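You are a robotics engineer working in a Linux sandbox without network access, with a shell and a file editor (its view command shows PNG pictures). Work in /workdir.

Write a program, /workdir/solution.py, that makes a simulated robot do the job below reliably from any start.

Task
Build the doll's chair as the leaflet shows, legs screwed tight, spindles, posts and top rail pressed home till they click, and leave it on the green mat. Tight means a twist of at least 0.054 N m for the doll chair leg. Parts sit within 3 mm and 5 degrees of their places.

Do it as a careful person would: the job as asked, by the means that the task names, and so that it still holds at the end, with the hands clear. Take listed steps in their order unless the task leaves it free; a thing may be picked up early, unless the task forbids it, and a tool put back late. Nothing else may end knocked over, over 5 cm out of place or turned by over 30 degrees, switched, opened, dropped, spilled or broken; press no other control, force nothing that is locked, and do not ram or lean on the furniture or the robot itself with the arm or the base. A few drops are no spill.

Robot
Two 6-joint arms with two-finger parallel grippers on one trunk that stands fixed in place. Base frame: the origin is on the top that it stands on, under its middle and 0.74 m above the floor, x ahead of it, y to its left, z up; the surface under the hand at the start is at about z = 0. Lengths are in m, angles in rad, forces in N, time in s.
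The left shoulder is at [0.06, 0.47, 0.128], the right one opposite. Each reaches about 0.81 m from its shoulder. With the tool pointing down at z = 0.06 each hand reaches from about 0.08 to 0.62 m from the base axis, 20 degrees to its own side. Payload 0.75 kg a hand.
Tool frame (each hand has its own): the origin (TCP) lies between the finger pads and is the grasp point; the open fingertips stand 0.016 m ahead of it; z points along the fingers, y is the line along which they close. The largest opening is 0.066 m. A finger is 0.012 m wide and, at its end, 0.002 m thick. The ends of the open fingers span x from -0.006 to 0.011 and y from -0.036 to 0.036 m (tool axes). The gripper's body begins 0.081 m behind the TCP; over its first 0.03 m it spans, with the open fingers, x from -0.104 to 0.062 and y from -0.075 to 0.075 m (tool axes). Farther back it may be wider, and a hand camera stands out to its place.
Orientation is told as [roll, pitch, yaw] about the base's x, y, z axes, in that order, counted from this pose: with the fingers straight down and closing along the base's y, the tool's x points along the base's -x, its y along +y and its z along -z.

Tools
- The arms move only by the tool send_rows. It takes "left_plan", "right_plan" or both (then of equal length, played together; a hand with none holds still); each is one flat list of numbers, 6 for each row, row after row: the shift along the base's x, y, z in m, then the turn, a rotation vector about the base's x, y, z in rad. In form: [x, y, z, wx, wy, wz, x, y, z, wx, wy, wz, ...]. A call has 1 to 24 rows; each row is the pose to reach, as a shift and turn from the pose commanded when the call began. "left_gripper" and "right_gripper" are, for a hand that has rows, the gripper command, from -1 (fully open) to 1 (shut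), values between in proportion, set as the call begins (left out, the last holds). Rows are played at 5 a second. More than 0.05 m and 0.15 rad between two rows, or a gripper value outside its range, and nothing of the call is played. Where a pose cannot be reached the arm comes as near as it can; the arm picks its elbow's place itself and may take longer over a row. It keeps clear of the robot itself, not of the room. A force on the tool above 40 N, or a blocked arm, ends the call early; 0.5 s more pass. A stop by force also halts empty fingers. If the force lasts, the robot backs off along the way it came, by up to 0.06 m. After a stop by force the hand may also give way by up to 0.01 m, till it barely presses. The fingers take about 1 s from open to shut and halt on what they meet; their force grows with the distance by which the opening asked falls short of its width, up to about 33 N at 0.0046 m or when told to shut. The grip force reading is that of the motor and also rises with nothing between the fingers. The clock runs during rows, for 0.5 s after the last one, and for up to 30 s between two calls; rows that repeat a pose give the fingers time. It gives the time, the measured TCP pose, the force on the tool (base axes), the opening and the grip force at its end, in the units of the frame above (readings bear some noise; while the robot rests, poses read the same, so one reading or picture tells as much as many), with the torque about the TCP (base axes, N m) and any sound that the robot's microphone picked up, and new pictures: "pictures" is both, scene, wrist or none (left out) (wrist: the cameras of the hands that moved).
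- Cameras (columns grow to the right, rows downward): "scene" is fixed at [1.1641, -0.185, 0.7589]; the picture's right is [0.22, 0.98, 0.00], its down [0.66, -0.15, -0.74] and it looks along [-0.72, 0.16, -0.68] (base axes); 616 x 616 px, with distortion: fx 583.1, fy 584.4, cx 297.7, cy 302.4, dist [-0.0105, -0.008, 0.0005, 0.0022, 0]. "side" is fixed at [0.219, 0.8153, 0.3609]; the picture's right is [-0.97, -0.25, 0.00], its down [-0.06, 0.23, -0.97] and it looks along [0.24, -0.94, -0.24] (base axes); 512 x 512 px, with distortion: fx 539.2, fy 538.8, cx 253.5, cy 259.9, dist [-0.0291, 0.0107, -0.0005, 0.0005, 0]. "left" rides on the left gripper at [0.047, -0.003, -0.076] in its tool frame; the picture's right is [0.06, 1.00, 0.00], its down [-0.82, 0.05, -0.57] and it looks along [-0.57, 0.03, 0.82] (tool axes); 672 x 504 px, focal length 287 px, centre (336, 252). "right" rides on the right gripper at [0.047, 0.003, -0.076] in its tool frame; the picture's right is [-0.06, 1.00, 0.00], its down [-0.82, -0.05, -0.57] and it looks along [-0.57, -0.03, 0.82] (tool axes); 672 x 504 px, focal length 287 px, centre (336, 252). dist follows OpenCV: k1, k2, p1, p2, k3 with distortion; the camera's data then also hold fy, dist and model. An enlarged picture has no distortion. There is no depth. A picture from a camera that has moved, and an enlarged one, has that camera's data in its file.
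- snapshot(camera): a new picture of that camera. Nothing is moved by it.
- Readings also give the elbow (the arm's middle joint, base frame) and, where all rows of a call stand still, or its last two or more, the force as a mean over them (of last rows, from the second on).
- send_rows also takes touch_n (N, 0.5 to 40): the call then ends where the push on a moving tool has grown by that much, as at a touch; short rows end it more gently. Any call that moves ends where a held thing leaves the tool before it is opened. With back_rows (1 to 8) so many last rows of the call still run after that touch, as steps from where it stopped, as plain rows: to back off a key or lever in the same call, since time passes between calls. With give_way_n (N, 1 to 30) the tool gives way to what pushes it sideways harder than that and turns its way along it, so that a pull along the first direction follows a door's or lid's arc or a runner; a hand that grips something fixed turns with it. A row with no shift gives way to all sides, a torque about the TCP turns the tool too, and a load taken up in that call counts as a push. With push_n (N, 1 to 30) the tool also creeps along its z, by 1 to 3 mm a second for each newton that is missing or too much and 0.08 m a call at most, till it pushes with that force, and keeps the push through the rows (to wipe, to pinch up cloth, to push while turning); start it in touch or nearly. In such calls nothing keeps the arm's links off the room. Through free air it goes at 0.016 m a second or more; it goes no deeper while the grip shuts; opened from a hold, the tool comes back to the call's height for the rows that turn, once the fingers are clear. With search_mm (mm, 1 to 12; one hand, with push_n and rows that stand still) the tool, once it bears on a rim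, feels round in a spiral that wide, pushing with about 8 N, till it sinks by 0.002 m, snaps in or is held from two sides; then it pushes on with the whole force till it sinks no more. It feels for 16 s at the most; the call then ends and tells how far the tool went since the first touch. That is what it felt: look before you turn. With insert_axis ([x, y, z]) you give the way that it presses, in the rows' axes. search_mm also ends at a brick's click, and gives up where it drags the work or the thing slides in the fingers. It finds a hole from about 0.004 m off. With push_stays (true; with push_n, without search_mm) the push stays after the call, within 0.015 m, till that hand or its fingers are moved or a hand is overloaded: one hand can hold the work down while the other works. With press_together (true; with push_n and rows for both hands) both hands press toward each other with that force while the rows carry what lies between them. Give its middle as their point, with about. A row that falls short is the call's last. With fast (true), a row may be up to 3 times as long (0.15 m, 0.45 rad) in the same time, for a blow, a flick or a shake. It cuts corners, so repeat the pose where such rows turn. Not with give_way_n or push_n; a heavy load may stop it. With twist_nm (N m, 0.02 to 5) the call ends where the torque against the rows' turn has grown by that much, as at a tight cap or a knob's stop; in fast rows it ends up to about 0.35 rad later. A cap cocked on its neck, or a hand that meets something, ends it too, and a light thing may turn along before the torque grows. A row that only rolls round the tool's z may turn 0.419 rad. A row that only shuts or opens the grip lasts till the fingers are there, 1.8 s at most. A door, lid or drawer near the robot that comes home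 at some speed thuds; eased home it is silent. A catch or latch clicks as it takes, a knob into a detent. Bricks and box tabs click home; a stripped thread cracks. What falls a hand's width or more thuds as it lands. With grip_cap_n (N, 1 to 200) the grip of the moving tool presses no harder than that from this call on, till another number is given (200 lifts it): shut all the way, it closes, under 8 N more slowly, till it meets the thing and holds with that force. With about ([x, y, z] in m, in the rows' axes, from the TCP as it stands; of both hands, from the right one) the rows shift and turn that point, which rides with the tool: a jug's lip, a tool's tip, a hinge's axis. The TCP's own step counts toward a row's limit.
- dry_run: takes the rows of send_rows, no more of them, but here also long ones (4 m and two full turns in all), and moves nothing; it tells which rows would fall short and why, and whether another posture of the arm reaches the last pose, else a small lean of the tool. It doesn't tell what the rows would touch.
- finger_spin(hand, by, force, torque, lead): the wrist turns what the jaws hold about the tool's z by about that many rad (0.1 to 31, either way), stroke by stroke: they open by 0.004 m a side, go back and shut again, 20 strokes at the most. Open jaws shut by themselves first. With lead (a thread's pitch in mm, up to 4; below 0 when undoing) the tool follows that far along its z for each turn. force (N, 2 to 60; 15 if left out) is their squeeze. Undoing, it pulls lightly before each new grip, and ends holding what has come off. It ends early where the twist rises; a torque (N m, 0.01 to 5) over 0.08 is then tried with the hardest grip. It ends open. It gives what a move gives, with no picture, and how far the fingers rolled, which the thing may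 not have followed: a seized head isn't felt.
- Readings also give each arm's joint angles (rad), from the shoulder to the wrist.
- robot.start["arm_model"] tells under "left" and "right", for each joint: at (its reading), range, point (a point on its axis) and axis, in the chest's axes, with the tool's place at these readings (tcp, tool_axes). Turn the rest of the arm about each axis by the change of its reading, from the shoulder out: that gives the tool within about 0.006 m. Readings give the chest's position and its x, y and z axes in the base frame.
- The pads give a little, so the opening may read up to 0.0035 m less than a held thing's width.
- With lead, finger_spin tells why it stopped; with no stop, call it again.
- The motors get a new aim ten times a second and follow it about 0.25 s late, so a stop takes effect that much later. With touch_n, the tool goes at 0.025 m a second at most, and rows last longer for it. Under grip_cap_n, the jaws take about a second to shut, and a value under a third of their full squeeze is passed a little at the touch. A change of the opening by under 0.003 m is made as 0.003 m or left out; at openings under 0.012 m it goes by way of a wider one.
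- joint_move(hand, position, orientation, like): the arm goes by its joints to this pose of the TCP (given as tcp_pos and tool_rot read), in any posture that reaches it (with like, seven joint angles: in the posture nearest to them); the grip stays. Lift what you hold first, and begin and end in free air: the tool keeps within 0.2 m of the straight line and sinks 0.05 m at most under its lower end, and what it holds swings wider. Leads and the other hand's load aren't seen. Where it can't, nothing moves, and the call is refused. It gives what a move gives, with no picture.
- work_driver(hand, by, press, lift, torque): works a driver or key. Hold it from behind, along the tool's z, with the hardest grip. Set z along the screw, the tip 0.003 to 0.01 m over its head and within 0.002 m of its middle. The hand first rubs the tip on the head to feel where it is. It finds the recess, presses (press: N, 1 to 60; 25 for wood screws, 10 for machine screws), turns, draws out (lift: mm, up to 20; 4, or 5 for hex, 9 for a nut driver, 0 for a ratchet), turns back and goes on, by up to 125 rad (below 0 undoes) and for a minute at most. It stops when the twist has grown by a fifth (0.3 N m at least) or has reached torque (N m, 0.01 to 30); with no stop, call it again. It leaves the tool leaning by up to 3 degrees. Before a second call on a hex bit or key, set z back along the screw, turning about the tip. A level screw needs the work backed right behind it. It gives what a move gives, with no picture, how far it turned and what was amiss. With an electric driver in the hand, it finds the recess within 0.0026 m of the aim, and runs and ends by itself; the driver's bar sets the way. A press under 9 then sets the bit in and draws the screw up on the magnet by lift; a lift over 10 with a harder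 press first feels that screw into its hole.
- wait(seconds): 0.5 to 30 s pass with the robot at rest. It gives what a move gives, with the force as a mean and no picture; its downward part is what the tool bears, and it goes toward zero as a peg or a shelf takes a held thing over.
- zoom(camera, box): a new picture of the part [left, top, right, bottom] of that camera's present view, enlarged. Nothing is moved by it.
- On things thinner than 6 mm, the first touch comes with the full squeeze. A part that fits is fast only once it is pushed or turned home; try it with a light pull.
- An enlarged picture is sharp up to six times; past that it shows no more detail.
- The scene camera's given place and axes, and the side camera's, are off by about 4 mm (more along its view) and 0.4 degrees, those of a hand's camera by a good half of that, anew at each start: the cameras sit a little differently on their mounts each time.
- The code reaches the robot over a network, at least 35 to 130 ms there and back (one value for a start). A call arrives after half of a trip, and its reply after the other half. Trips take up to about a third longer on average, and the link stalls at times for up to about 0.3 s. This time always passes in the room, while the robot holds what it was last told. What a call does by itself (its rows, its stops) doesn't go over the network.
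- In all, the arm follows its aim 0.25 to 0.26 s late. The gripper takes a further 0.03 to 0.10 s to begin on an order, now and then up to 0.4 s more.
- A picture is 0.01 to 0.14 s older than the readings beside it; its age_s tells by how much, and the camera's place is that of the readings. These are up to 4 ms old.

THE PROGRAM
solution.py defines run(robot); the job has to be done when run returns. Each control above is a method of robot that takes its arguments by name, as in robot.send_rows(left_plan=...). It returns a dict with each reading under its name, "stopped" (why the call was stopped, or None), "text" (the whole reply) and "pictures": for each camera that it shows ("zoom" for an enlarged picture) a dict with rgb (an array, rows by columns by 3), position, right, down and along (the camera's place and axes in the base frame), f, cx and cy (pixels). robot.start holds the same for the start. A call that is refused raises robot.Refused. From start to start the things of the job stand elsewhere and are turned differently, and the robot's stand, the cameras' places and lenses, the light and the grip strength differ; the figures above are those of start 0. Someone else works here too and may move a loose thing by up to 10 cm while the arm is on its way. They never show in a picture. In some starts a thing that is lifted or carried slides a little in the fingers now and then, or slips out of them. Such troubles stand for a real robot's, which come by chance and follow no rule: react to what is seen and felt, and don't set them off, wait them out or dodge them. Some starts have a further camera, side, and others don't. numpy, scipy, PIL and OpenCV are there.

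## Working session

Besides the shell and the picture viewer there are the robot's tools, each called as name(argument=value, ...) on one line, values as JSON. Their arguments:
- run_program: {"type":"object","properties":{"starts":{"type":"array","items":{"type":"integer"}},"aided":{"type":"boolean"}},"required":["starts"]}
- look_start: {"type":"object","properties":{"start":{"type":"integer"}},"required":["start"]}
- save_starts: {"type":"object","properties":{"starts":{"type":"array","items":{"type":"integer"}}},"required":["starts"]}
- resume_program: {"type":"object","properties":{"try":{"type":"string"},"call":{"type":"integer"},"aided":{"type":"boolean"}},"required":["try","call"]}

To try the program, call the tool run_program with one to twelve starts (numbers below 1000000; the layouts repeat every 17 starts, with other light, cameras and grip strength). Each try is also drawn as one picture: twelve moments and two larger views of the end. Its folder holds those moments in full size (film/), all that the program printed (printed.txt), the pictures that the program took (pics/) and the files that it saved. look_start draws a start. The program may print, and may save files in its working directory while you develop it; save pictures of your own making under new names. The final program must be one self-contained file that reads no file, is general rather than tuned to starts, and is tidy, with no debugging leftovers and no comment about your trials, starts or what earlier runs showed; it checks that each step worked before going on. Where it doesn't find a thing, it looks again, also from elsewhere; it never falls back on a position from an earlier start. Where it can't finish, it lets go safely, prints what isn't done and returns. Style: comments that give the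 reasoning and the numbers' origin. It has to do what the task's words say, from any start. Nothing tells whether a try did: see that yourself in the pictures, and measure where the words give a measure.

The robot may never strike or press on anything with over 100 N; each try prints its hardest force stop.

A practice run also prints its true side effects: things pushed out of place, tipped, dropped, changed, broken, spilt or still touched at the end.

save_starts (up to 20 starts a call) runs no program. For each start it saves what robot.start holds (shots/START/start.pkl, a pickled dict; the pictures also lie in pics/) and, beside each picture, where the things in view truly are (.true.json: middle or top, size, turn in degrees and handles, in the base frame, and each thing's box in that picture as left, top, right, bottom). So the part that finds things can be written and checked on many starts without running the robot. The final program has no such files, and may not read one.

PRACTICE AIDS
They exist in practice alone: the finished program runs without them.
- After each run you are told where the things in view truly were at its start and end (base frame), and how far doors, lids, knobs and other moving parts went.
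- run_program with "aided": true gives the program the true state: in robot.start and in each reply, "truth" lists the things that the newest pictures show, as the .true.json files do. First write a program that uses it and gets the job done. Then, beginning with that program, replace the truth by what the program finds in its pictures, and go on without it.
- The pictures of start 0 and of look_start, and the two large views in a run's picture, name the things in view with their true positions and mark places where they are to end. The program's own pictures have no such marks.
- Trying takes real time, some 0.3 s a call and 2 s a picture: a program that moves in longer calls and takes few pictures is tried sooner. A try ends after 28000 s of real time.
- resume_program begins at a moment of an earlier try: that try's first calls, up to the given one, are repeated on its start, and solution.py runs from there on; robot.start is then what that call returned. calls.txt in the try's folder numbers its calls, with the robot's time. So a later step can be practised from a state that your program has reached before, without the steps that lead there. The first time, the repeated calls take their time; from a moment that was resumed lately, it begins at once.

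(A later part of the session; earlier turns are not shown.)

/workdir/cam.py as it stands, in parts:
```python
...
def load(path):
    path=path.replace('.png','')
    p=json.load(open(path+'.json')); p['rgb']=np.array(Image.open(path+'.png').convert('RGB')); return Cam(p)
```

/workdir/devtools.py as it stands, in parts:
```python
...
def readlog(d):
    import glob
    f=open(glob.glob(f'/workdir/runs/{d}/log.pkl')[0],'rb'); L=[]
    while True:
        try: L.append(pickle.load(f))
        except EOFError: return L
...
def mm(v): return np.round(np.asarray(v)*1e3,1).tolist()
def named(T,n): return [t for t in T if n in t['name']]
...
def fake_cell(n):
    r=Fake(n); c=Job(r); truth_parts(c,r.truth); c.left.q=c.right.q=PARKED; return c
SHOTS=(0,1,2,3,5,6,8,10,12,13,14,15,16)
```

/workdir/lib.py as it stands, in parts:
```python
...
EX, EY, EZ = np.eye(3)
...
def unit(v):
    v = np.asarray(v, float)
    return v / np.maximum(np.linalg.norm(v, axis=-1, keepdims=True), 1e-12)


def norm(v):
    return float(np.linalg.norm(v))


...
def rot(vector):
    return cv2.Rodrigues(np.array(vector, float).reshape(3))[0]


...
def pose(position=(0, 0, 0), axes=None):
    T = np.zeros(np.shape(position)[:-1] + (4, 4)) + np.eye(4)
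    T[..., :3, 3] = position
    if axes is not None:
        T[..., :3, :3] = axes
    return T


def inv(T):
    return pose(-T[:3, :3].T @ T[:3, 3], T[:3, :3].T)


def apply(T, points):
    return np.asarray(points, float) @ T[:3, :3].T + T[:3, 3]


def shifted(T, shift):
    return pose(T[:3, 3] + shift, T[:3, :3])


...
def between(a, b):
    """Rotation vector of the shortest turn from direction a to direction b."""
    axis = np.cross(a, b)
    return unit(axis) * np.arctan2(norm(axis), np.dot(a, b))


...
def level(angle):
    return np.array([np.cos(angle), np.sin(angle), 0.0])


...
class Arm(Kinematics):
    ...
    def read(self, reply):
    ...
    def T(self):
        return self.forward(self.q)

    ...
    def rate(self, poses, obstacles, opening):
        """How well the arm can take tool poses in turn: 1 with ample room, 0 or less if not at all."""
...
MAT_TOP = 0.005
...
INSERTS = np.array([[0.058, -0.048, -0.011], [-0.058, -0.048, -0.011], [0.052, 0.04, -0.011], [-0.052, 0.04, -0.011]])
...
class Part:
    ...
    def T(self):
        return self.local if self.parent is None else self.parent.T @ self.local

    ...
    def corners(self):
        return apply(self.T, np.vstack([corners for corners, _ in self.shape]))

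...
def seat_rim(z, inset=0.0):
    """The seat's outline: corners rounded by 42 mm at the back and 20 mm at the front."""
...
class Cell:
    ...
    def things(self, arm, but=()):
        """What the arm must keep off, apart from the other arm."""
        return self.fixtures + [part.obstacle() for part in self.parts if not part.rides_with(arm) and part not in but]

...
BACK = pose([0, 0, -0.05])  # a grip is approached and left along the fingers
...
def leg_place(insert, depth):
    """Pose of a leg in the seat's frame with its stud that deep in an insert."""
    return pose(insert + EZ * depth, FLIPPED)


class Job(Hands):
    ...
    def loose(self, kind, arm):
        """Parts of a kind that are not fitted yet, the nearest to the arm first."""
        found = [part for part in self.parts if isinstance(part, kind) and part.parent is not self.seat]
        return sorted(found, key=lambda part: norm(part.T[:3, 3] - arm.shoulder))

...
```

run_program(starts=[3,0,10], aided=true)

```text
start 3: the program ran to its end; ended at 884 s after 581 calls; force stops 0; side effects: doll seat is still touched; doll leg0 is still touched; picture: runs/022_start3/film.png
truly, at the start (base frame, m): green mat top [0.435, -0.071, 0.005], turned -62.0 degrees; doll chair seat middle [0.435, -0.071, 0.016], turned -62.0 degrees; doll chair leg middle [0.753, -0.268, 0.074], turned 136.0 degrees; doll chair leg middle [0.688, -0.205, 0.074], turned 136.0 degrees; doll chair leg middle [0.701, -0.322, 0.074], turned 136.0 degrees; doll chair leg middle [0.636, -0.259, 0.074], turned 136.0 degrees; corner post middle [0.247, 0.079, 0.069], turned 128.0 degrees; thin spindle middle [0.328, 0.122, 0.069], turned 128.0 degrees; thin spindle middle [0.297, 0.162, 0.069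], turned 128.0 degrees; thin spindle middle [0.211, 0.127, 0.069], turned 128.0 degrees; thin spindle middle [0.267, 0.202, 0.069], turned 128.0 degrees; thin spindle middle [0.236, 0.241, 0.069], turned 128.0 degrees; corner post middle [0.174, 0.175, 0.069], turned 128.0 degrees; top rail middle [0.579, -0.38, 0.021], turned 124.0 degrees; leaflet middle [0.165, -0.247, 0.133], turned 126.0 degrees; green mat middle [0.435, -0.071, 0.003], turned -62.0 degrees
truly, at the end (base frame, m): green mat top [0.436, -0.071, 0.005], turned -62.0 degrees; doll chair seat middle [0.428, -0.075, 0.016], turned 52.0 degrees; doll chair leg middle [0.428, -0.14, 0.087], turned 112.0 degrees; doll chair leg middle [0.355, -0.091, 0.086], turned 62.0 degrees; doll chair leg middle [0.426, 0.001, 0.086], turned -109.0 degrees; doll chair leg middle [0.492, -0.058, 0.086], turned -152.0 degrees; corner post middle [0.247, 0.079, 0.069], turned 128.0 degrees; thin spindle middle [0.328, 0.122, 0.069], turned 128.0 degrees; thin spindle middle [0.297, 0.162, 0.069], turned 128.0 degrees; thin spindle middle [0.211, 0.127, 0.069], turned 128.0 degrees; thin spindle middle [0.267, 0.202, 0.069], turned 128.0 degrees; thin spindle middle [0.236, 0.241, 0.069], turned 128.0 degrees; corner post middle [0.174, 0.175, 0.069], turned 128.0 degrees; top rail middle [0.546, -0.393, 0.021], turned 124.0 degrees; green mat middle [0.436, -0.071, 0.003], turned -62.0 degrees; leg tray middle [0.628, -0.309, 0.008], turned 136.0 degrees
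state cal after call 53 t 127.2
FAIL Trouble('the leg is not between the fingers') ['run:6', 'fit_legs:1454', 'screw:1299', 'wind:1318']

start 0: the program ran to its end; ended at 848 s after 556 calls; force stops 0; side effects: none; picture: runs/022_start0/film.png
truly, at the start (base frame, m): green mat top [0.434, -0.086, 0.005], turned 139.0 degrees; doll chair seat middle [0.434, -0.086, 0.016], turned 139.0 degrees; doll chair leg middle [0.743, -0.251, 0.074], turned 139.0 degrees; doll chair leg middle [0.675, -0.192, 0.074], turned 139.0 degrees; doll chair leg middle [0.694, -0.308, 0.074], turned 139.0 degrees; doll chair leg middle [0.626, -0.249, 0.074], turned 139.0 degrees; corner post middle [0.261, 0.074, 0.069], turned 145.0 degrees; thin spindle middle [0.325, 0.139, 0.069], turned 145.0 degrees; thin spindle middle [0.284, 0.167, 0.069], turned 145.0 degrees; thin spindle middle [0.212, 0.108, 0.069], turned 145.0 degrees; thin spindle middle [0.243, 0.196, 0.069], turned 145.0 degrees; thin spindle middle [0.202, 0.225, 0.069], turned 145.0 degrees; corner post middle [0.163, 0.142, 0.069], turned 145.0 degrees; top rail middle [0.602, -0.345, 0.021], turned 139.0 degrees; spindle tray middle [0.223, 0.124, 0.008], turned 145.0 degrees; leaflet middle [0.189, -0.297, 0.133], turned 144.0 degrees
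truly, at the end (base frame, m): green mat top [0.434, -0.086, 0.005], turned 139.0 degrees; doll chair seat middle [0.434, -0.085, 0.016], turned -48.0 degrees; doll chair leg middle [0.439, -0.15, 0.086], turned -149.0 degrees; doll chair leg middle [0.37, -0.073, 0.086], turned 91.0 degrees; doll chair leg middle [0.432, -0.01, 0.086], turned -71.0 degrees; doll chair leg middle [0.509, -0.096, 0.086], turned 91.0 degrees; corner post middle [0.261, 0.074, 0.069], turned 145.0 degrees; thin spindle middle [0.325, 0.139, 0.069], turned 145.0 degrees; thin spindle middle [0.284, 0.167, 0.069], turned 145.0 degrees; thin spindle middle [0.212, 0.108, 0.069], turned 145.0 degrees; thin spindle middle [0.243, 0.196, 0.069], turned 145.0 degrees; thin spindle middle [0.202, 0.225, 0.069], turned 145.0 degrees; corner post middle [0.163, 0.142, 0.069], turned 145.0 degrees; top rail middle [0.599, -0.361, 0.021], turned 139.0 degrees; green mat middle [0.434, -0.086, 0.003], turned 139.0 degrees; leg tray middle [0.622, -0.296, 0.008], turned 139.0 degrees
state cal after call 52 t 117.6
state legs after call 556 t 847.6

start 10: the program ran to its end; ended at 361 s after 219 calls; force stops 0; side effects: doll leg2 is still touched; picture: runs/022_start10/film.png
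truly, at the start (base frame, m): green mat top [0.485, -0.085, 0.005], turned -157.0 degrees; doll chair seat middle [0.485, -0.085, 0.016], turned -157.0 degrees; doll chair leg middle [0.776, -0.278, 0.074], turned 145.0 degrees; doll chair leg middle [0.702, -0.227, 0.074], turned 145.0 degrees; doll chair leg middle [0.734, -0.34, 0.074], turned 145.0 degrees; doll chair leg middle [0.66, -0.288, 0.074], turned 145.0 degrees; corner post middle [0.293, 0.046, 0.069], turned 135.0 degrees; thin spindle middle [0.368, 0.099, 0.069], turned 135.0 degrees; thin spindle middle [0.332, 0.134, 0.069], turned 135.0 degrees; thin spindle middle [0.251, 0.088, 0.069], turned 135.0 degrees; thin spindle middle [0.297, 0.17, 0.069], turned 135.0 degrees; thin spindle middle [0.262, 0.205, 0.069], turned 135.0 degrees; corner post middle [0.209, 0.131, 0.069], turned 135.0 degrees; top rail middle [0.632, -0.381, 0.021], turned 122.0 degrees; leaflet middle [0.226, -0.294, 0.133], turned 137.0 degrees; spindle tray middle [0.265, 0.102, 0.008], turned 135.0 degrees
truly, at the end (base frame, m): green mat top [0.486, -0.084, 0.005], turned -157.0 degrees; doll chair seat middle [0.491, -0.087, 0.016], turned -131.0 degrees; doll chair leg middle [0.777, -0.278, 0.074], turned 145.0 degrees; doll chair leg middle [0.703, -0.227, 0.074], turned 145.0 degrees; doll chair leg middle [0.736, -0.339, 0.074], turned 147.0 degrees; doll chair leg middle [0.489, -0.162, 0.086], turned 76.0 degrees; corner post middle [0.293, 0.046, 0.069], turned 135.0 degrees; thin spindle middle [0.368, 0.099, 0.069], turned 135.0 degrees; thin spindle middle [0.332, 0.134, 0.069], turned 135.0 degrees; thin spindle middle [0.251, 0.088, 0.069], turned 135.0 degrees; thin spindle middle [0.297,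 0.17, 0.069], turned 135.0 degrees; thin spindle middle [0.262, 0.205, 0.069], turned 135.0 degrees; corner post middle [0.209, 0.131, 0.069], turned 135.0 degrees; top rail middle [0.633, -0.381, 0.021], turned 122.0 degrees; leg tray middle [0.691, -0.322, 0.008], turned 145.0 degrees; green mat middle [0.486, -0.084, 0.003], turned -157.0 degrees
state cal after call 55 t 122.7
FAIL Trouble('the fingers missed the leg') ['run:6', 'fit_legs:1453', 'fit_leg:1279', 'pick:1166']
```

```bash
cd /workdir && for k in 3 0 10; do echo == $k; grep -n -E "wind|wound|move|prove|lifted|carried|>>" runs/022_start$k/notes.txt | cut -d: -f2- | cut -c1-170 | tail -34; done; tail -8 runs/022_start10/notes.txt
```

```text
== 3
[134 255s] wind [ 0.04  0.01  0.04  0.    0.02  0.01  0.02  0.03 -0.01  0.05  0.01  0.03] 0.0166 0.0162 [426.4, -134.6, 126.3]
[149 273s] wind [ 0.01  0.03  0.02  0.02  0.02  0.01  0.01  0.04 -0.05  0.02 -0.02 -0.02] 0.0163 0.0162 [426.0, -135.8, 124.2]
[164 290s] wind [ 0.05  0.01  0.01 -0.01  0.01  0.02  0.03  0.04  0.03  0.03  0.06  0.13] 0.0162 0.0162 [427.4, -135.2, 124.3]
[171 301s] prove [0.16 0.21 0.24 0.2 ] 0.0163
[172 301s] wound [0.0, -1.5, -4.5] ([0.424, -0.138, 0.086], 93.0, 180, [0.02, 0.152])
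[175 306s] move 0.96
[182 320s] lifted 0.016 [-0.5, -0.6, -3.7, -6.5, 7.6, 1.8] ([0.428, -0.074, 0.032], -58.0, 178, [0.017, 0.046])
[185 327s] carried 0.0158 [0.2, 1.8, 0.0, 2.7, 0.3, 4.4] ([0.428, -0.064, 0.034], -128.0, 178, [0.02, 0.048])
[246 414s] wind [ 0.01  0.03 -0.01  0.04  0.01  0.03  0.03  0.03  0.03  0.04  0.01 -0.01  0.03] 0.0162 0.016 [431.7, -139.2, 131.4]
[261 432s] wind [ 0.04  0.03  0.05  0.04  0.01 -0.01  0.02 -0.    0.02  0.02 -0.01  0.02] 0.0158 0.0158 [430.0, -137.7, 132.7]
[276 449s] wind [ 0.04  0.03  0.02 -0.    0.04  0.01  0.06  0.03  0.07 -0.02  0.04  0.  ] 0.0154 0.0155 [430.8, -135.9, 135.1]
[291 467s] wind [ 0.04  0.02 -0.02  0.02  0.05  0.01  0.07  0.04  0.03  0.01  0.03 -0.01] 0.015 0.0149 [429.9, -134.7, 136.4]
[296 476s] wind [0.08 0.19] 0.0125 0.0122 [436.6, -146.6, 138.0]
[303 485s] prove [0.12 0.08 0.07 0.07] 0.0154
[304 486s] wind [0.2] 0.016 0.0157 [433.9, -140.0, 139.1]
[311 495s] prove [0.2  0.18 0.17 0.21] 0.0162
[312 495s] wound [-2.3, 0.1, 9.0] ([0.43, -0.141, 0.086], 70.0, 180, [0.02, 0.152])
[315 501s] move 0.95
[323 518s] lifted 0.0157 [-0.5, -0.5, -3.0, -6.0, 6.4, 2.7] ([0.426, -0.067, 0.032], -128.0, 179, [0.02, 0.045])
[326 525s] carried 0.0157 [0.2, 0.3, 0.2, 2.7, 0.7, 4.6] ([0.433, -0.07, 0.036], 132.0, 179, [0.024, 0.048])
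[384 612s] wind [ 0.02  0.    0.02 -0.03 -0.    0.03  0.01  0.04  0.01  0.    0.01 -0.02 -0.  ] 0.016 0.0158 [436.5, -142.2, 132.2]
[399 629s] wind [ 0.    0.01  0.02 -0.01  0.02  0.06 -0.04  0.02  0.02  0.01  0.02 -0.01] 0.0157 0.0157 [435.5, -140.0, 133.8]
[414 647s] wind [ 0.05  0.04  0.05  0.04 -0.02  0.02  0.04 -0.01  0.04  0.06 -0.01 -0.  ] 0.0155 0.0154 [434.7, -139.0, 135.0]
[424 662s] wind [0.04 0.03 0.02 0.03 0.04 0.01 0.04] 0.0131 0.0115 [436.6, -143.7, 136.3]
[431 671s] prove [0.03 0.03 0.03 0.03] 0.0157
[436 675s] wind [0.01 0.03 0.   0.07 0.18] 0.0158 0.0158 [437.6, -143.4, 136.7]
[443 684s] prove [0.18 0.17 0.15 0.14] 0.0163
[444 684s] wound [0.2, -1.9, 8.5] ([0.436, -0.146, 0.086], 143.0, 180, [0.02, 0.152])
[447 690s] move 0.95
[454 707s] lifted 0.0166 [-0.7, -1.1, -5.1, -10.9, 5.6, -1.0] ([0.431, -0.073, 0.029], 133.0, 178, [0.015, 0.043])
[457 714s] carried 0.0166 [0.6, 0.1, 0.2, -3.5, 2.3, 4.0] ([0.431, -0.072, 0.034], 54.0, 179, [0.021, 0.047])
[548 841s] wind [ 0.01 -0.01  0.01  0.06  0.06  0.02  0.    0.01  0.01  0.02  0.07  0.04  0.  ] 0.016 0.0158 [433.8, -136.6, 130.6]
[563 858s] wind [ 0.02  0.03  0.04  0.03 -0.   -0.   -0.02 -0.01  0.03 -0.01  0.02  0.02] 0.0157 0.0157 [433.5, -135.3, 132.1]
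[578 876s] wind [0.01 0.03 0.03 0.02 0.   0.02 0.02 0.04 0.03 0.04 0.03 0.03] 0.0157 0.0158 [432.5, -135.2, 132.4]
== 0
[120 239s] wind [-0.02  0.02  0.01 -0.03 -0.01  0.03  0.03 -0.04  0.03  0.04  0.04 -0.    0.03] 0.0172 0.0172 [357.6, -83.5, 125.4]
[135 258s] wind [-0.   -0.    0.01  0.03  0.02  0.05 -0.01 -0.    0.03 -0.    0.05  0.02] 0.0172 0.0172 [357.7, -83.9, 124.4]
[150 275s] wind [ 0.05  0.04 -0.01 -0.01  0.   -0.01 -0.    0.    0.03  0.04  0.02  0.04] 0.0172 0.0172 [357.6, -84.4, 123.9]
[165 293s] wind [-0.03  0.04  0.02  0.02  0.02  0.02 -0.03 -0.01 -0.01  0.02  0.02  0.05] 0.0172 0.0166 [357.7, -85.2, 122.8]
[169 301s] wind [0.23] 0.0166 0.017 [358.6, -85.6, 123.8]
[176 310s] prove [0.15 0.16 0.17 0.21] 0.0172
[177 310s] wound [0.1, -1.9, -5.6] ([0.36, -0.086, 0.086], -81.0, 180, [0.02, 0.152])
[228 382s] wind [ 0.02 -0.    0.03 -0.04 -0.01 -0.02  0.03  0.03  0.02  0.02  0.01  0.01  0.01] 0.0166 0.0166 [445.7, -161.3, 127.0]
[243 399s] wind [ 0.02  0.01  0.05  0.03 -0.02 -0.01  0.01  0.04 -0.01 -0.02  0.    0.  ] 0.0166 0.0164 [445.4, -160.8, 125.0]
[258 417s] wind [ 0.02  0.04  0.02  0.01  0.03  0.   -0.01 -0.01  0.02 -0.    0.02  0.02] 0.0164 0.0164 [444.8, -160.5, 124.6]
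[272 434s] wind [-0.    0.   -0.01  0.01  0.04 -0.03  0.02  0.03  0.01  0.03  0.12] 0.0162 0.0162 [444.9, -161.0, 124.4]
[279 444s] prove [0.12 0.12 0.16 0.2 ] 0.0164
[280 444s] wound [-0.9, -0.5, -4.3] ([0.447, -0.163, 0.086], 116.0, 180, [0.02, 0.152])
[283 450s] move 0.96
[293 473s] lifted 0.0156 [-0.7, -0.7, -3.4, -7.9, 5.7, 3.9] ([0.43, -0.093, 0.031], 141.0, 178, [0.016, 0.045])
[296 480s] carried 0.0156 [-0.5, -0.0, -3.8, -6.4, 8.0, 3.3] ([0.431, -0.084, 0.03], 61.0, 178, [0.015, 0.045])
[355 564s] wind [ 0.03  0.01  0.03  0.01 -0.02 -0.02 -0.01  0.03  0.03  0.01  0.01  0.05 -0.  ] 0.0162 0.0162 [441.0, -148.2, 124.7]
[370 581s] wind [-0.01  0.02 -0.01  0.03  0.03  0.02  0.    0.01  0.04  0.01  0.03  0.02] 0.0162 0.0162 [441.1, -148.1, 123.6]
[385 598s] wind [ 0.03 -0.    0.03  0.02 -0.01  0.01 -0.   -0.01  0.05 -0.02  0.04 -0.01] 0.0162 0.0162 [440.9, -148.2, 123.2]
[400 616s] wind [ 0.01  0.02  0.    0.02  0.01  0.02  0.01  0.03 -0.02  0.    0.07  0.18] 0.0162 0.017 [440.3, -146.9, 122.8]
[407 626s] prove [0.21 0.16 0.14 0.12] 0.0172
[408 626s] wound [-0.6, -0.0, -6.5] ([0.443, -0.149, 0.086], -160.0, 180, [0.02, 0.152])
[411 632s] move 0.92
[417 644s] lifted 0.0164 [-1.4, -1.1, -3.7, -10.8, 9.6, -1.8] ([0.43, -0.088, 0.031], 62.0, 178, [0.017, 0.044])
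[420 653s] carried 0.0164 [-0.3, 0.1, -3.8, -1.9, 7.1, 2.0] ([0.435, -0.085, 0.03], -48.0, 179, [0.017, 0.044])
[491 769s] wind [-0.   -0.    0.05 -0.02 -0.01  0.04 -0.03 -0.02  0.02 -0.01  0.01  0.01  0.04] 0.017 0.0168 [437.1, -149.6, 125.4]
[506 786s] wind [ 0.05 -0.    0.05 -0.01 -0.01  0.01  0.02 -0.01  0.01  0.04  0.03  0.  ] 0.017 0.0168 [437.0, -149.1, 124.0]
[521 804s] wind [ 0.04 -0.    0.01  0.03  0.03  0.01 -0.    0.02  0.01 -0.01 -0.01  0.01] 0.0168 0.0166 [436.9, -149.9, 123.3]
[536 821s] wind [ 0.01  0.01  0.01 -0.    0.    0.02 -0.04 -0.    0.07  0.01  0.09  0.16] 0.0168 0.0172 [436.5, -149.4, 123.3]
[543 832s] prove [0.1  0.1  0.09 0.05] 0.0168
[544 833s] wind [0.16] 0.0172 0.0166 [438.1, -150.5, 123.5]
[551 842s] prove [0.18 0.12 0.21 0.17] 0.0172
[552 842s] wound [-0.5, -0.2, -5.4] ([0.439, -0.15, 0.086], -149.0, 180, [0.02, 0.152])
== 10
[125 235s] wind [-0.01 -0.01  0.03  0.01  0.01  0.04  0.   -0.02  0.   -0.03 -0.04  0.03  0.01] 0.0164 0.016 [447.5, -150.1, 131.2]
[140 251s] wind [ 0.03  0.    0.01 -0.01 -0.01  0.03 -0.02  0.02  0.04  0.03  0.02  0.01] 0.0158 0.0158 [446.8, -149.9, 131.8]
[153 266s] wind [ 0.07  0.04  0.01  0.02  0.02  0.02 -0.    0.04  0.06  0.04] 0.014 0.0124 [444.4, -147.6, 134.5]
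[160 275s] prove [-0.02  0.04  0.03  0.01] 0.0166
[165 278s] wind [ 0.01  0.02  0.02 -0.01 -0.02] 0.0166 0.0166 [452.5, -157.8, 135.2]
[180 295s] wind [ 0.    0.02  0.02  0.05  0.03  0.05  0.01 -0.01  0.02  0.    0.01  0.1 ] 0.016 0.0155 [450.8, -157.7, 135.6]
[184 303s] wind [0.16] 0.0155 0.0158 [451.4, -155.9, 136.6]
[191 311s] prove [0.18 0.2  0.18 0.19] 0.0162
[192 311s] wound [-0.4, -0.8, 7.4] ([0.45, -0.154, 0.086], 49.0, 180, [0.02, 0.152])
[195 317s] move 0.75
[202 332s] lifted 0.016 [-1.0, -1.4, -5.1, -9.1, 8.9, -0.1] ([0.488, -0.093, 0.028], -160.0, 177, [0.012, 0.043])
[204 335s] carried 0.016 [-0.2, 1.8, -0.2, 1.0, -3.6, -1.4] ([0.493, -0.085, 0.034], -130.0, 177, [0.02, 0.048])
[202 332s] lifted 0.016 [-1.0, -1.4, -5.1, -9.1, 8.9, -0.1] ([0.488, -0.093, 0.028], -160.0, 177, [0.012, 0.043])
[204 335s] carried 0.016 [-0.2, 1.8, -0.2, 1.0, -3.6, -1.4] ([0.493, -0.085, 0.034], -130.0, 177, [0.02, 0.048])
[209 341s] work [5.3, -2.8, -0.0, -0.0, 0.0, -67.5] 0.55 0
[209 341s] discs 5 [-0.2, -0.2, -0.2]
[209 341s] grip 0.94 0.36 1.0
[209 341s] grip 0.93 1.0 1.0
[213 350s] pick [12.4, 5.0, -0.5, 6.0, 4.4, 0.0] [0.33 0.14]
[219 361s] opening 0.0
```

```bash
cd /workdir && cat > t1.py <<'EOF'
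from devtools import *
L=readlog('022_start3'); cell=pickle.load(open('runs/022_start3/cal.pkl','rb')); R=cell.right
prev=None
for i in range(222,312):
    n,k,r,_=L[i]
    if n!='send_rows' or 'right_plan' not in k: continue
    R.read(r); leg=min([t for t in named(r['truth'],'chair leg') if t['centre'][2]>0.08],key=lambda t:norm(np.array(t['centre'])-R.T[:3,3]))
    if i<236 or 'right_gripper' in k or len(k['right_plan'])>6 : print(i,len(k['right_plan'])//6,mm(R.T[:3,3]),'tilt',mm(R.T[:2,2]),'q',mm(R.q[1:3]),round(R.q[5],2),R.opening,'leg',leg['centre'][:2],leg['tilt'])
EOF
python3 t1.py | cut -c1-170
```

```text
228 8 [434.6, -139.6, 135.7] tilt [-2.7, 1.3] q [506.9, 1144.2] -0.08 0.0358 leg [0.432, -0.14] 180
229 3 [434.5, -139.5, 132.6] tilt [-3.3, -3.6] q [510.8, 1147.9] -0.07 0.0358 leg [0.432, -0.14] 180
230 4 [434.7, -140.0, 130.5] tilt [0.8, 2.1] q [505.4, 1163.9] -0.07 0.0358 leg [0.432, -0.14] 180
231 3 [434.5, -139.9, 130.7] tilt [0.6, 1.9] q [505.3, 1163.5] -0.08 0.0298 leg [0.432, -0.14] 180
232 6 [434.0, -139.9, 130.4] tilt [2.0, 0.1] q [504.1, 1166.4] -2.39 0.0298 leg [0.432, -0.14] 180
233 6 [433.5, -139.4, 130.9] tilt [1.8, 2.8] q [502.4, 1167.7] -2.4 0.0162 leg [0.432, -0.14] 180
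234 1 [433.6, -139.5, 131.0] tilt [2.1, 2.6] q [502.3, 1167.5] -2.02 0.0162 leg [0.432, -0.141] 180
235 1 [433.4, -139.4, 130.7] tilt [4.1, 5.3] q [499.4, 1173.2] -1.63 0.0162 leg [0.431, -0.141] 180
247 3 [432.1, -139.4, 131.8] tilt [-0.0, 4.2] q [498.2, 1171.6] 2.66 0.0301 leg [0.429, -0.141] 180
248 12 [432.2, -140.1, 131.7] tilt [1.1, 1.0] q [497.8, 1172.6] -2.04 0.0301 leg [0.429, -0.14] 180
249 6 [432.4, -139.7, 132.0] tilt [2.5, 4.6] q [496.6, 1173.6] -2.04 0.0158 leg [0.429, -0.14] 180
262 3 [431.4, -138.6, 134.5] tilt [2.3, 6.3] q [494.5, 1168.8] 2.63 0.0298 leg [0.427, -0.141] 180
263 12 [433.2, -139.4, 135.3] tilt [7.6, 5.8] q [494.6, 1165.8] -2.07 0.0298 leg [0.427, -0.141] 180
264 6 [433.7, -140.8, 135.8] tilt [7.1, 4.7] q [493.2, 1166.7] -2.08 0.0154 leg [0.427, -0.14] 180
277 3 [432.6, -138.1, 134.9] tilt [10.0, 9.9] q [492.8, 1170.2] 2.6 0.0294 leg [0.427, -0.141] 180
278 12 [433.4, -139.6, 137.0] tilt [9.8, 8.2] q [491.5, 1165.5] -2.1 0.0294 leg [0.427, -0.141] 180
279 6 [435.0, -141.3, 137.0] tilt [10.2, 9.9] q [490.8, 1166.7] -2.11 0.015 leg [0.428, -0.141] 180
292 3 [433.0, -138.4, 136.3] tilt [10.6, 11.7] q [491.3, 1167.9] 2.57 0.0299 leg [0.426, -0.141] 180
293 12 [433.5, -138.9, 136.9] tilt [13.6, 11.0] q [490.0, 1168.3] -2.14 0.0299 leg [0.426, -0.141] 180
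294 6 [436.6, -142.6, 136.3] tilt [14.2, 9.6] q [490.2, 1169.9] -2.14 0.0125 leg [0.426, -0.141] 180
297 3 [433.9, -141.1, 138.2] tilt [12.4, 10.5] q [486.0, 1170.6] -1.36 0.0301 leg [0.429, -0.141] 180
298 4 [433.2, -140.5, 138.4] tilt [10.1, 10.3] q [486.9, 1168.5] 0.2 0.0301 leg [0.429, -0.141] 180
299 6 [432.5, -139.5, 139.1] tilt [10.2, 10.4] q [487.0, 1165.7] 0.21 0.016 leg [0.429, -0.141] 180
305 3 [433.8, -140.1, 139.1] tilt [13.9, 9.4] q [487.7, 1164.7] 0.74 0.0296 leg [0.429, -0.141] 180
306 4 [432.9, -140.7, 138.4] tilt [10.3, 8.8] q [486.1, 1169.7] -0.82 0.0296 leg [0.429, -0.141] 180
307 6 [432.4, -139.4, 138.0] tilt [11.9, 8.5] q [487.4, 1168.9] -0.83 0.0158 leg [0.43, -0.141] 180
```

View /workdir/runs/022_start10/k0213_pick.jpg

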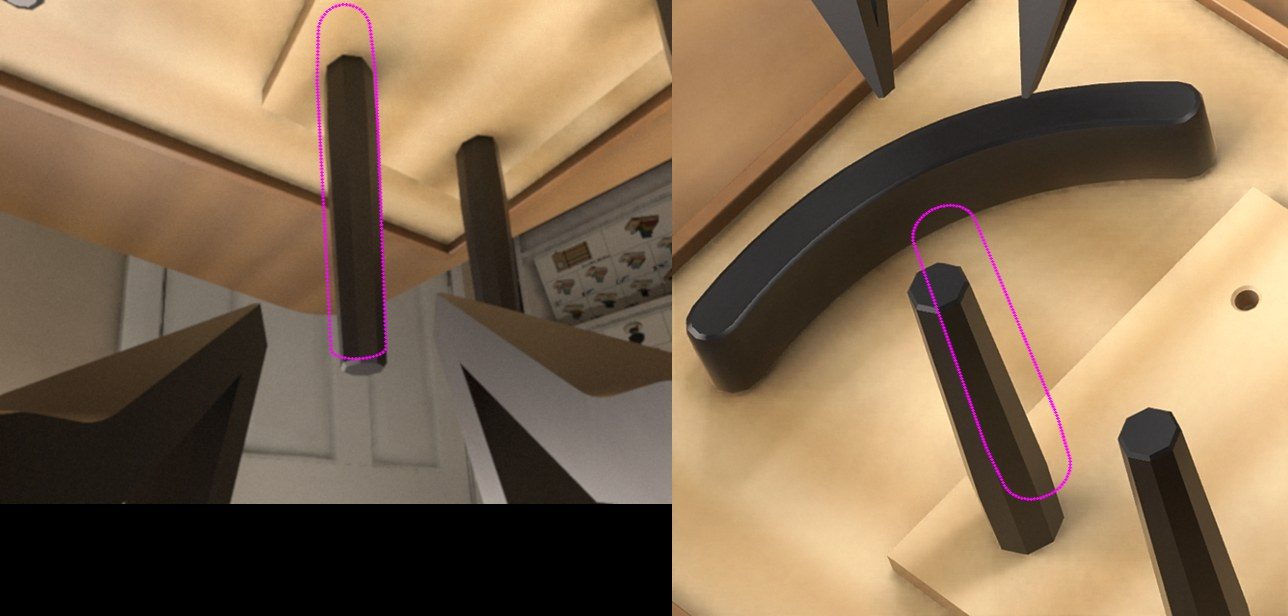

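```bash
cd /workdir && head -12 runs/022_start10/notes.txt | cut -c1-200; cat > t1.py <<'EOF'
from devtools import *
L=readlog('022_start10'); prev=None
for i,(n,k,r,_) in enumerate(L):
    if r.get('truth'):
        x=[t['centre'][:2] for t in named(r['truth'],'chair leg') if t['centre'][2]<0.078][:1]+[t['centre'][:2] for t in named(r['truth'],'rail')+named(r['truth'],'leg tray')]
        if x!=prev: print(i,n,r.get('t'),x,r.get('right_tcp_pos'))
        prev=x
EOF
python3 t1.py | cut -c1-170 | head -40
```

```text
[30 65s] left 9
[55 123s] right 10
[55 123s] rms [0.1, 1.4, 0.7, 0.6, 1.1, 0.7, 0.5, 0.7, 0.7, 1.3, 1.0, 0.6, 0.6, 0.6, 0.6, 0.5, 0.8, 0.6, 0.8, 0.4] seat [-0.6, -1.1, -4.0]
[55 123s] tray 0.95 [122.5, 130.0, 25.0]
[61 141s] rim 0.0 [0.5, -1.1, 4.4]
[63 144s] drawn [-30.7, -6.7, -0.9] ([0.691, -0.322, 0.008], 145.0, 0, [0.0, 0.015])
[65 148s] grip 0.96 1.0 1.0
[68 152s] pick [25.5, 4.6, -3.4, -9.3, 3.4, 0.0] [0.52 0.36]
[73 160s] opening 0.016
[79 174s] work [-0.0, -0.2, 0.0, 0.0, -0.0, 1.0] 0.66 0
[79 174s] discs 7 [-0.2, 0.0, -1.3]
[80 174s] held [3.7, -3.1, 4.7, -2.2, -15.2, 2.1] [0.76 0.6  0.53]
0 start 0.0 [[0.776, -0.278], [0.632, -0.381]] [0.2964, -0.1916, 0.267]
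4 send_rows 9.1 [[0.776, -0.278], [0.632, -0.381], [0.691, -0.322]] [0.4287, -0.47, 0.3105]
6 send_rows 14.7 [[0.776, -0.278], [0.632, -0.381]] [0.4282, -0.4701, 0.3107]
31 send_rows 70.6 [[0.776, -0.278], [0.632, -0.381], [0.691, -0.322]] [0.4264, -0.4704, 0.3126]
33 send_rows 78.8 [[0.776, -0.278], [0.632, -0.381]] [0.4726, -0.2699, 0.2116]
51 send_rows 118.8 [[0.776, -0.278], [0.632, -0.381], [0.691, -0.322]] [0.527, -0.1818, 0.2398]
54 send_rows 122.7 [[0.776, -0.278], [0.632, -0.381]] [0.4777, -0.1325, 0.2199]
56 send_rows 128.7 [[0.776, -0.278], [0.632, -0.381], [0.691, -0.322]] [0.5151, -0.2572, 0.127]
61 send_rows 140.9 [[0.777, -0.278], [0.633, -0.381], [0.691, -0.322]] [0.5166, -0.3577, 0.0306]
77 send_rows 174.2 [[0.777, -0.278], [0.633, -0.381]] [0.4469, -0.1496, 0.1808]
211 send_rows 350.5 [[0.777, -0.278], [0.633, -0.381], [0.691, -0.322]] [0.6698, -0.346, 0.1647]
```

```bash
cd /workdir && cat > t2.py <<'EOF'
from devtools import *
import time,sys
SIDES={'x+':unit([1,0,-.121]),'x-':unit([-1,0,-.121]),'front':unit([0,-1,-.104]),'back':unit([0,1,-.168])}
def stool(n):
    c=fake_cell(n)
    for leg,i in zip(c.loose(Leg,c.right),INSERTS): leg.parent,leg.local=c.seat,leg_place(i,leg.shank)
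    return c
def resting(c,down,yaw):
    pts=apply(inv(c.seat.T),np.vstack([p.corners() for p in c.work]))
    R=rot(EZ*yaw)@rot(between(down,-EZ)); w=pts@R.T
    return pose(np.r_[c.mat[:2,3]-R[:2,2]*-0.0625,MAT_TOP-w[:,2].min()],R)
def edge_grip(a,flip):
    d=level(a); r=(seat_rim(0)@d).max()-0.03
    return pose(d*r,np.c_[np.cross(EZ*flip,-d),EZ*flip,-d])
for n in SHOTS:
    c=stool(n); out=[]
    for arm in (c.left,c.right):
        around=c.things(arm,c.work)
        # best rating of a level hand by its heading, seat edge grip
        s=''
        for h in np.radians(np.arange(-180,180,15)):
            best=-9
            for flip in (1,-1):
                d=level(h); G=pose(np.r_[c.mat[:2,3],.141]-d*.045,np.c_[np.cross(EZ*flip,d),EZ*flip,d])
                best=max(best,arm.rate([shifted(G,EZ*.03),G,G@BACK],around,.04))
            s+=' .' if best<-5 else ' x' if best<=0 else '%2d'%min(best*10,9)
        out.append(s)
    print('%2d'%n,'L',out[0],' R',out[1])
print('     ',''.join('%-6d'%h for h in range(-180,180,45)))
EOF
python3 t2.py
```

```text
 0 L  . . . . . 8 9 2 x x 3 9 6 . . . . . . . . . . .  R  . . . . . . . . . . x 7 9 4 x . x x 1 6 x . . .
 1 L  . . . . 7 9 3 x . x 2 6 1 . . . . . . . . . . .  R  . . . . . . . . . . 2 6 9 9 9 5 7 9 9 9 9 6 . .
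 2 L  . . . . 6 9 7 x . x 1 9 1 . . . . . . . . . . .  R  . . . . . . . . . . x 1 x x x x x 4 9 9 x . . .
 3 L  . . . . . 8 9 4 x x x 9 4 . . . . . . . . . . .  R  . . . . . . . . . . x 5 2 x x . x 6 9 7 x . . .
 5 L  . . . . 7 9 9 x . x 7 0 x . . . . . . . . . . .  R  . . . . . . . . . . x x x x x x x x x 6 5 x . .
 6 L  . . . . . 8 9 6 x x x 9 8 . . . . . . . . . . .  R  . . . . . . . . . . x 9 9 9 9 . 8 9 9 9 7 . . .
 8 L  . . . . . 7 9 9 x 0 x 9 6 . . . . . . . . . . .  R  . . . . . . . . . . x 6 9 7 x . x x 4 5 x . . .
10 L  . . . . . 6 9 6 x x x 9 5 . . . . . . . . . . .  R  . . . . . . . . . . x 6 8 1 x . x x 4 0 x . . .
12 L  . . . . . 7 9 9 x x x 9 6 . . . . . . . . . . .  R  . . . . . . . . . . x 8 5 x x . x x 4 7 x . . .
13 L  . . . . . . 7 8 x x x 7 . . . . . . . . . . . .  R  . . . . . . . . . . x 9 8 0 x x x 4 9 x x . . .
14 L  . . . . 5 9 9 x x x 1 9 7 . . . . . . . . . . .  R  . . . . . . . . . . x 6 9 4 x . x x 3 7 x . . .
15 L  . . . . . 8 7 x . x 7 8 . . . . . . . . . . . .  R  . . . . . . . . . x 1 9 7 x x . x x x 5 0 x . .
16 L  . . . . . 8 9 9 x 1 x 9 2 . . . . . . . . . . .  R  . . . . . . . . . . x 1 x x x . x x 3 6 x . . .
      -180  -135  -90   -45   0     45    90    135   
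```

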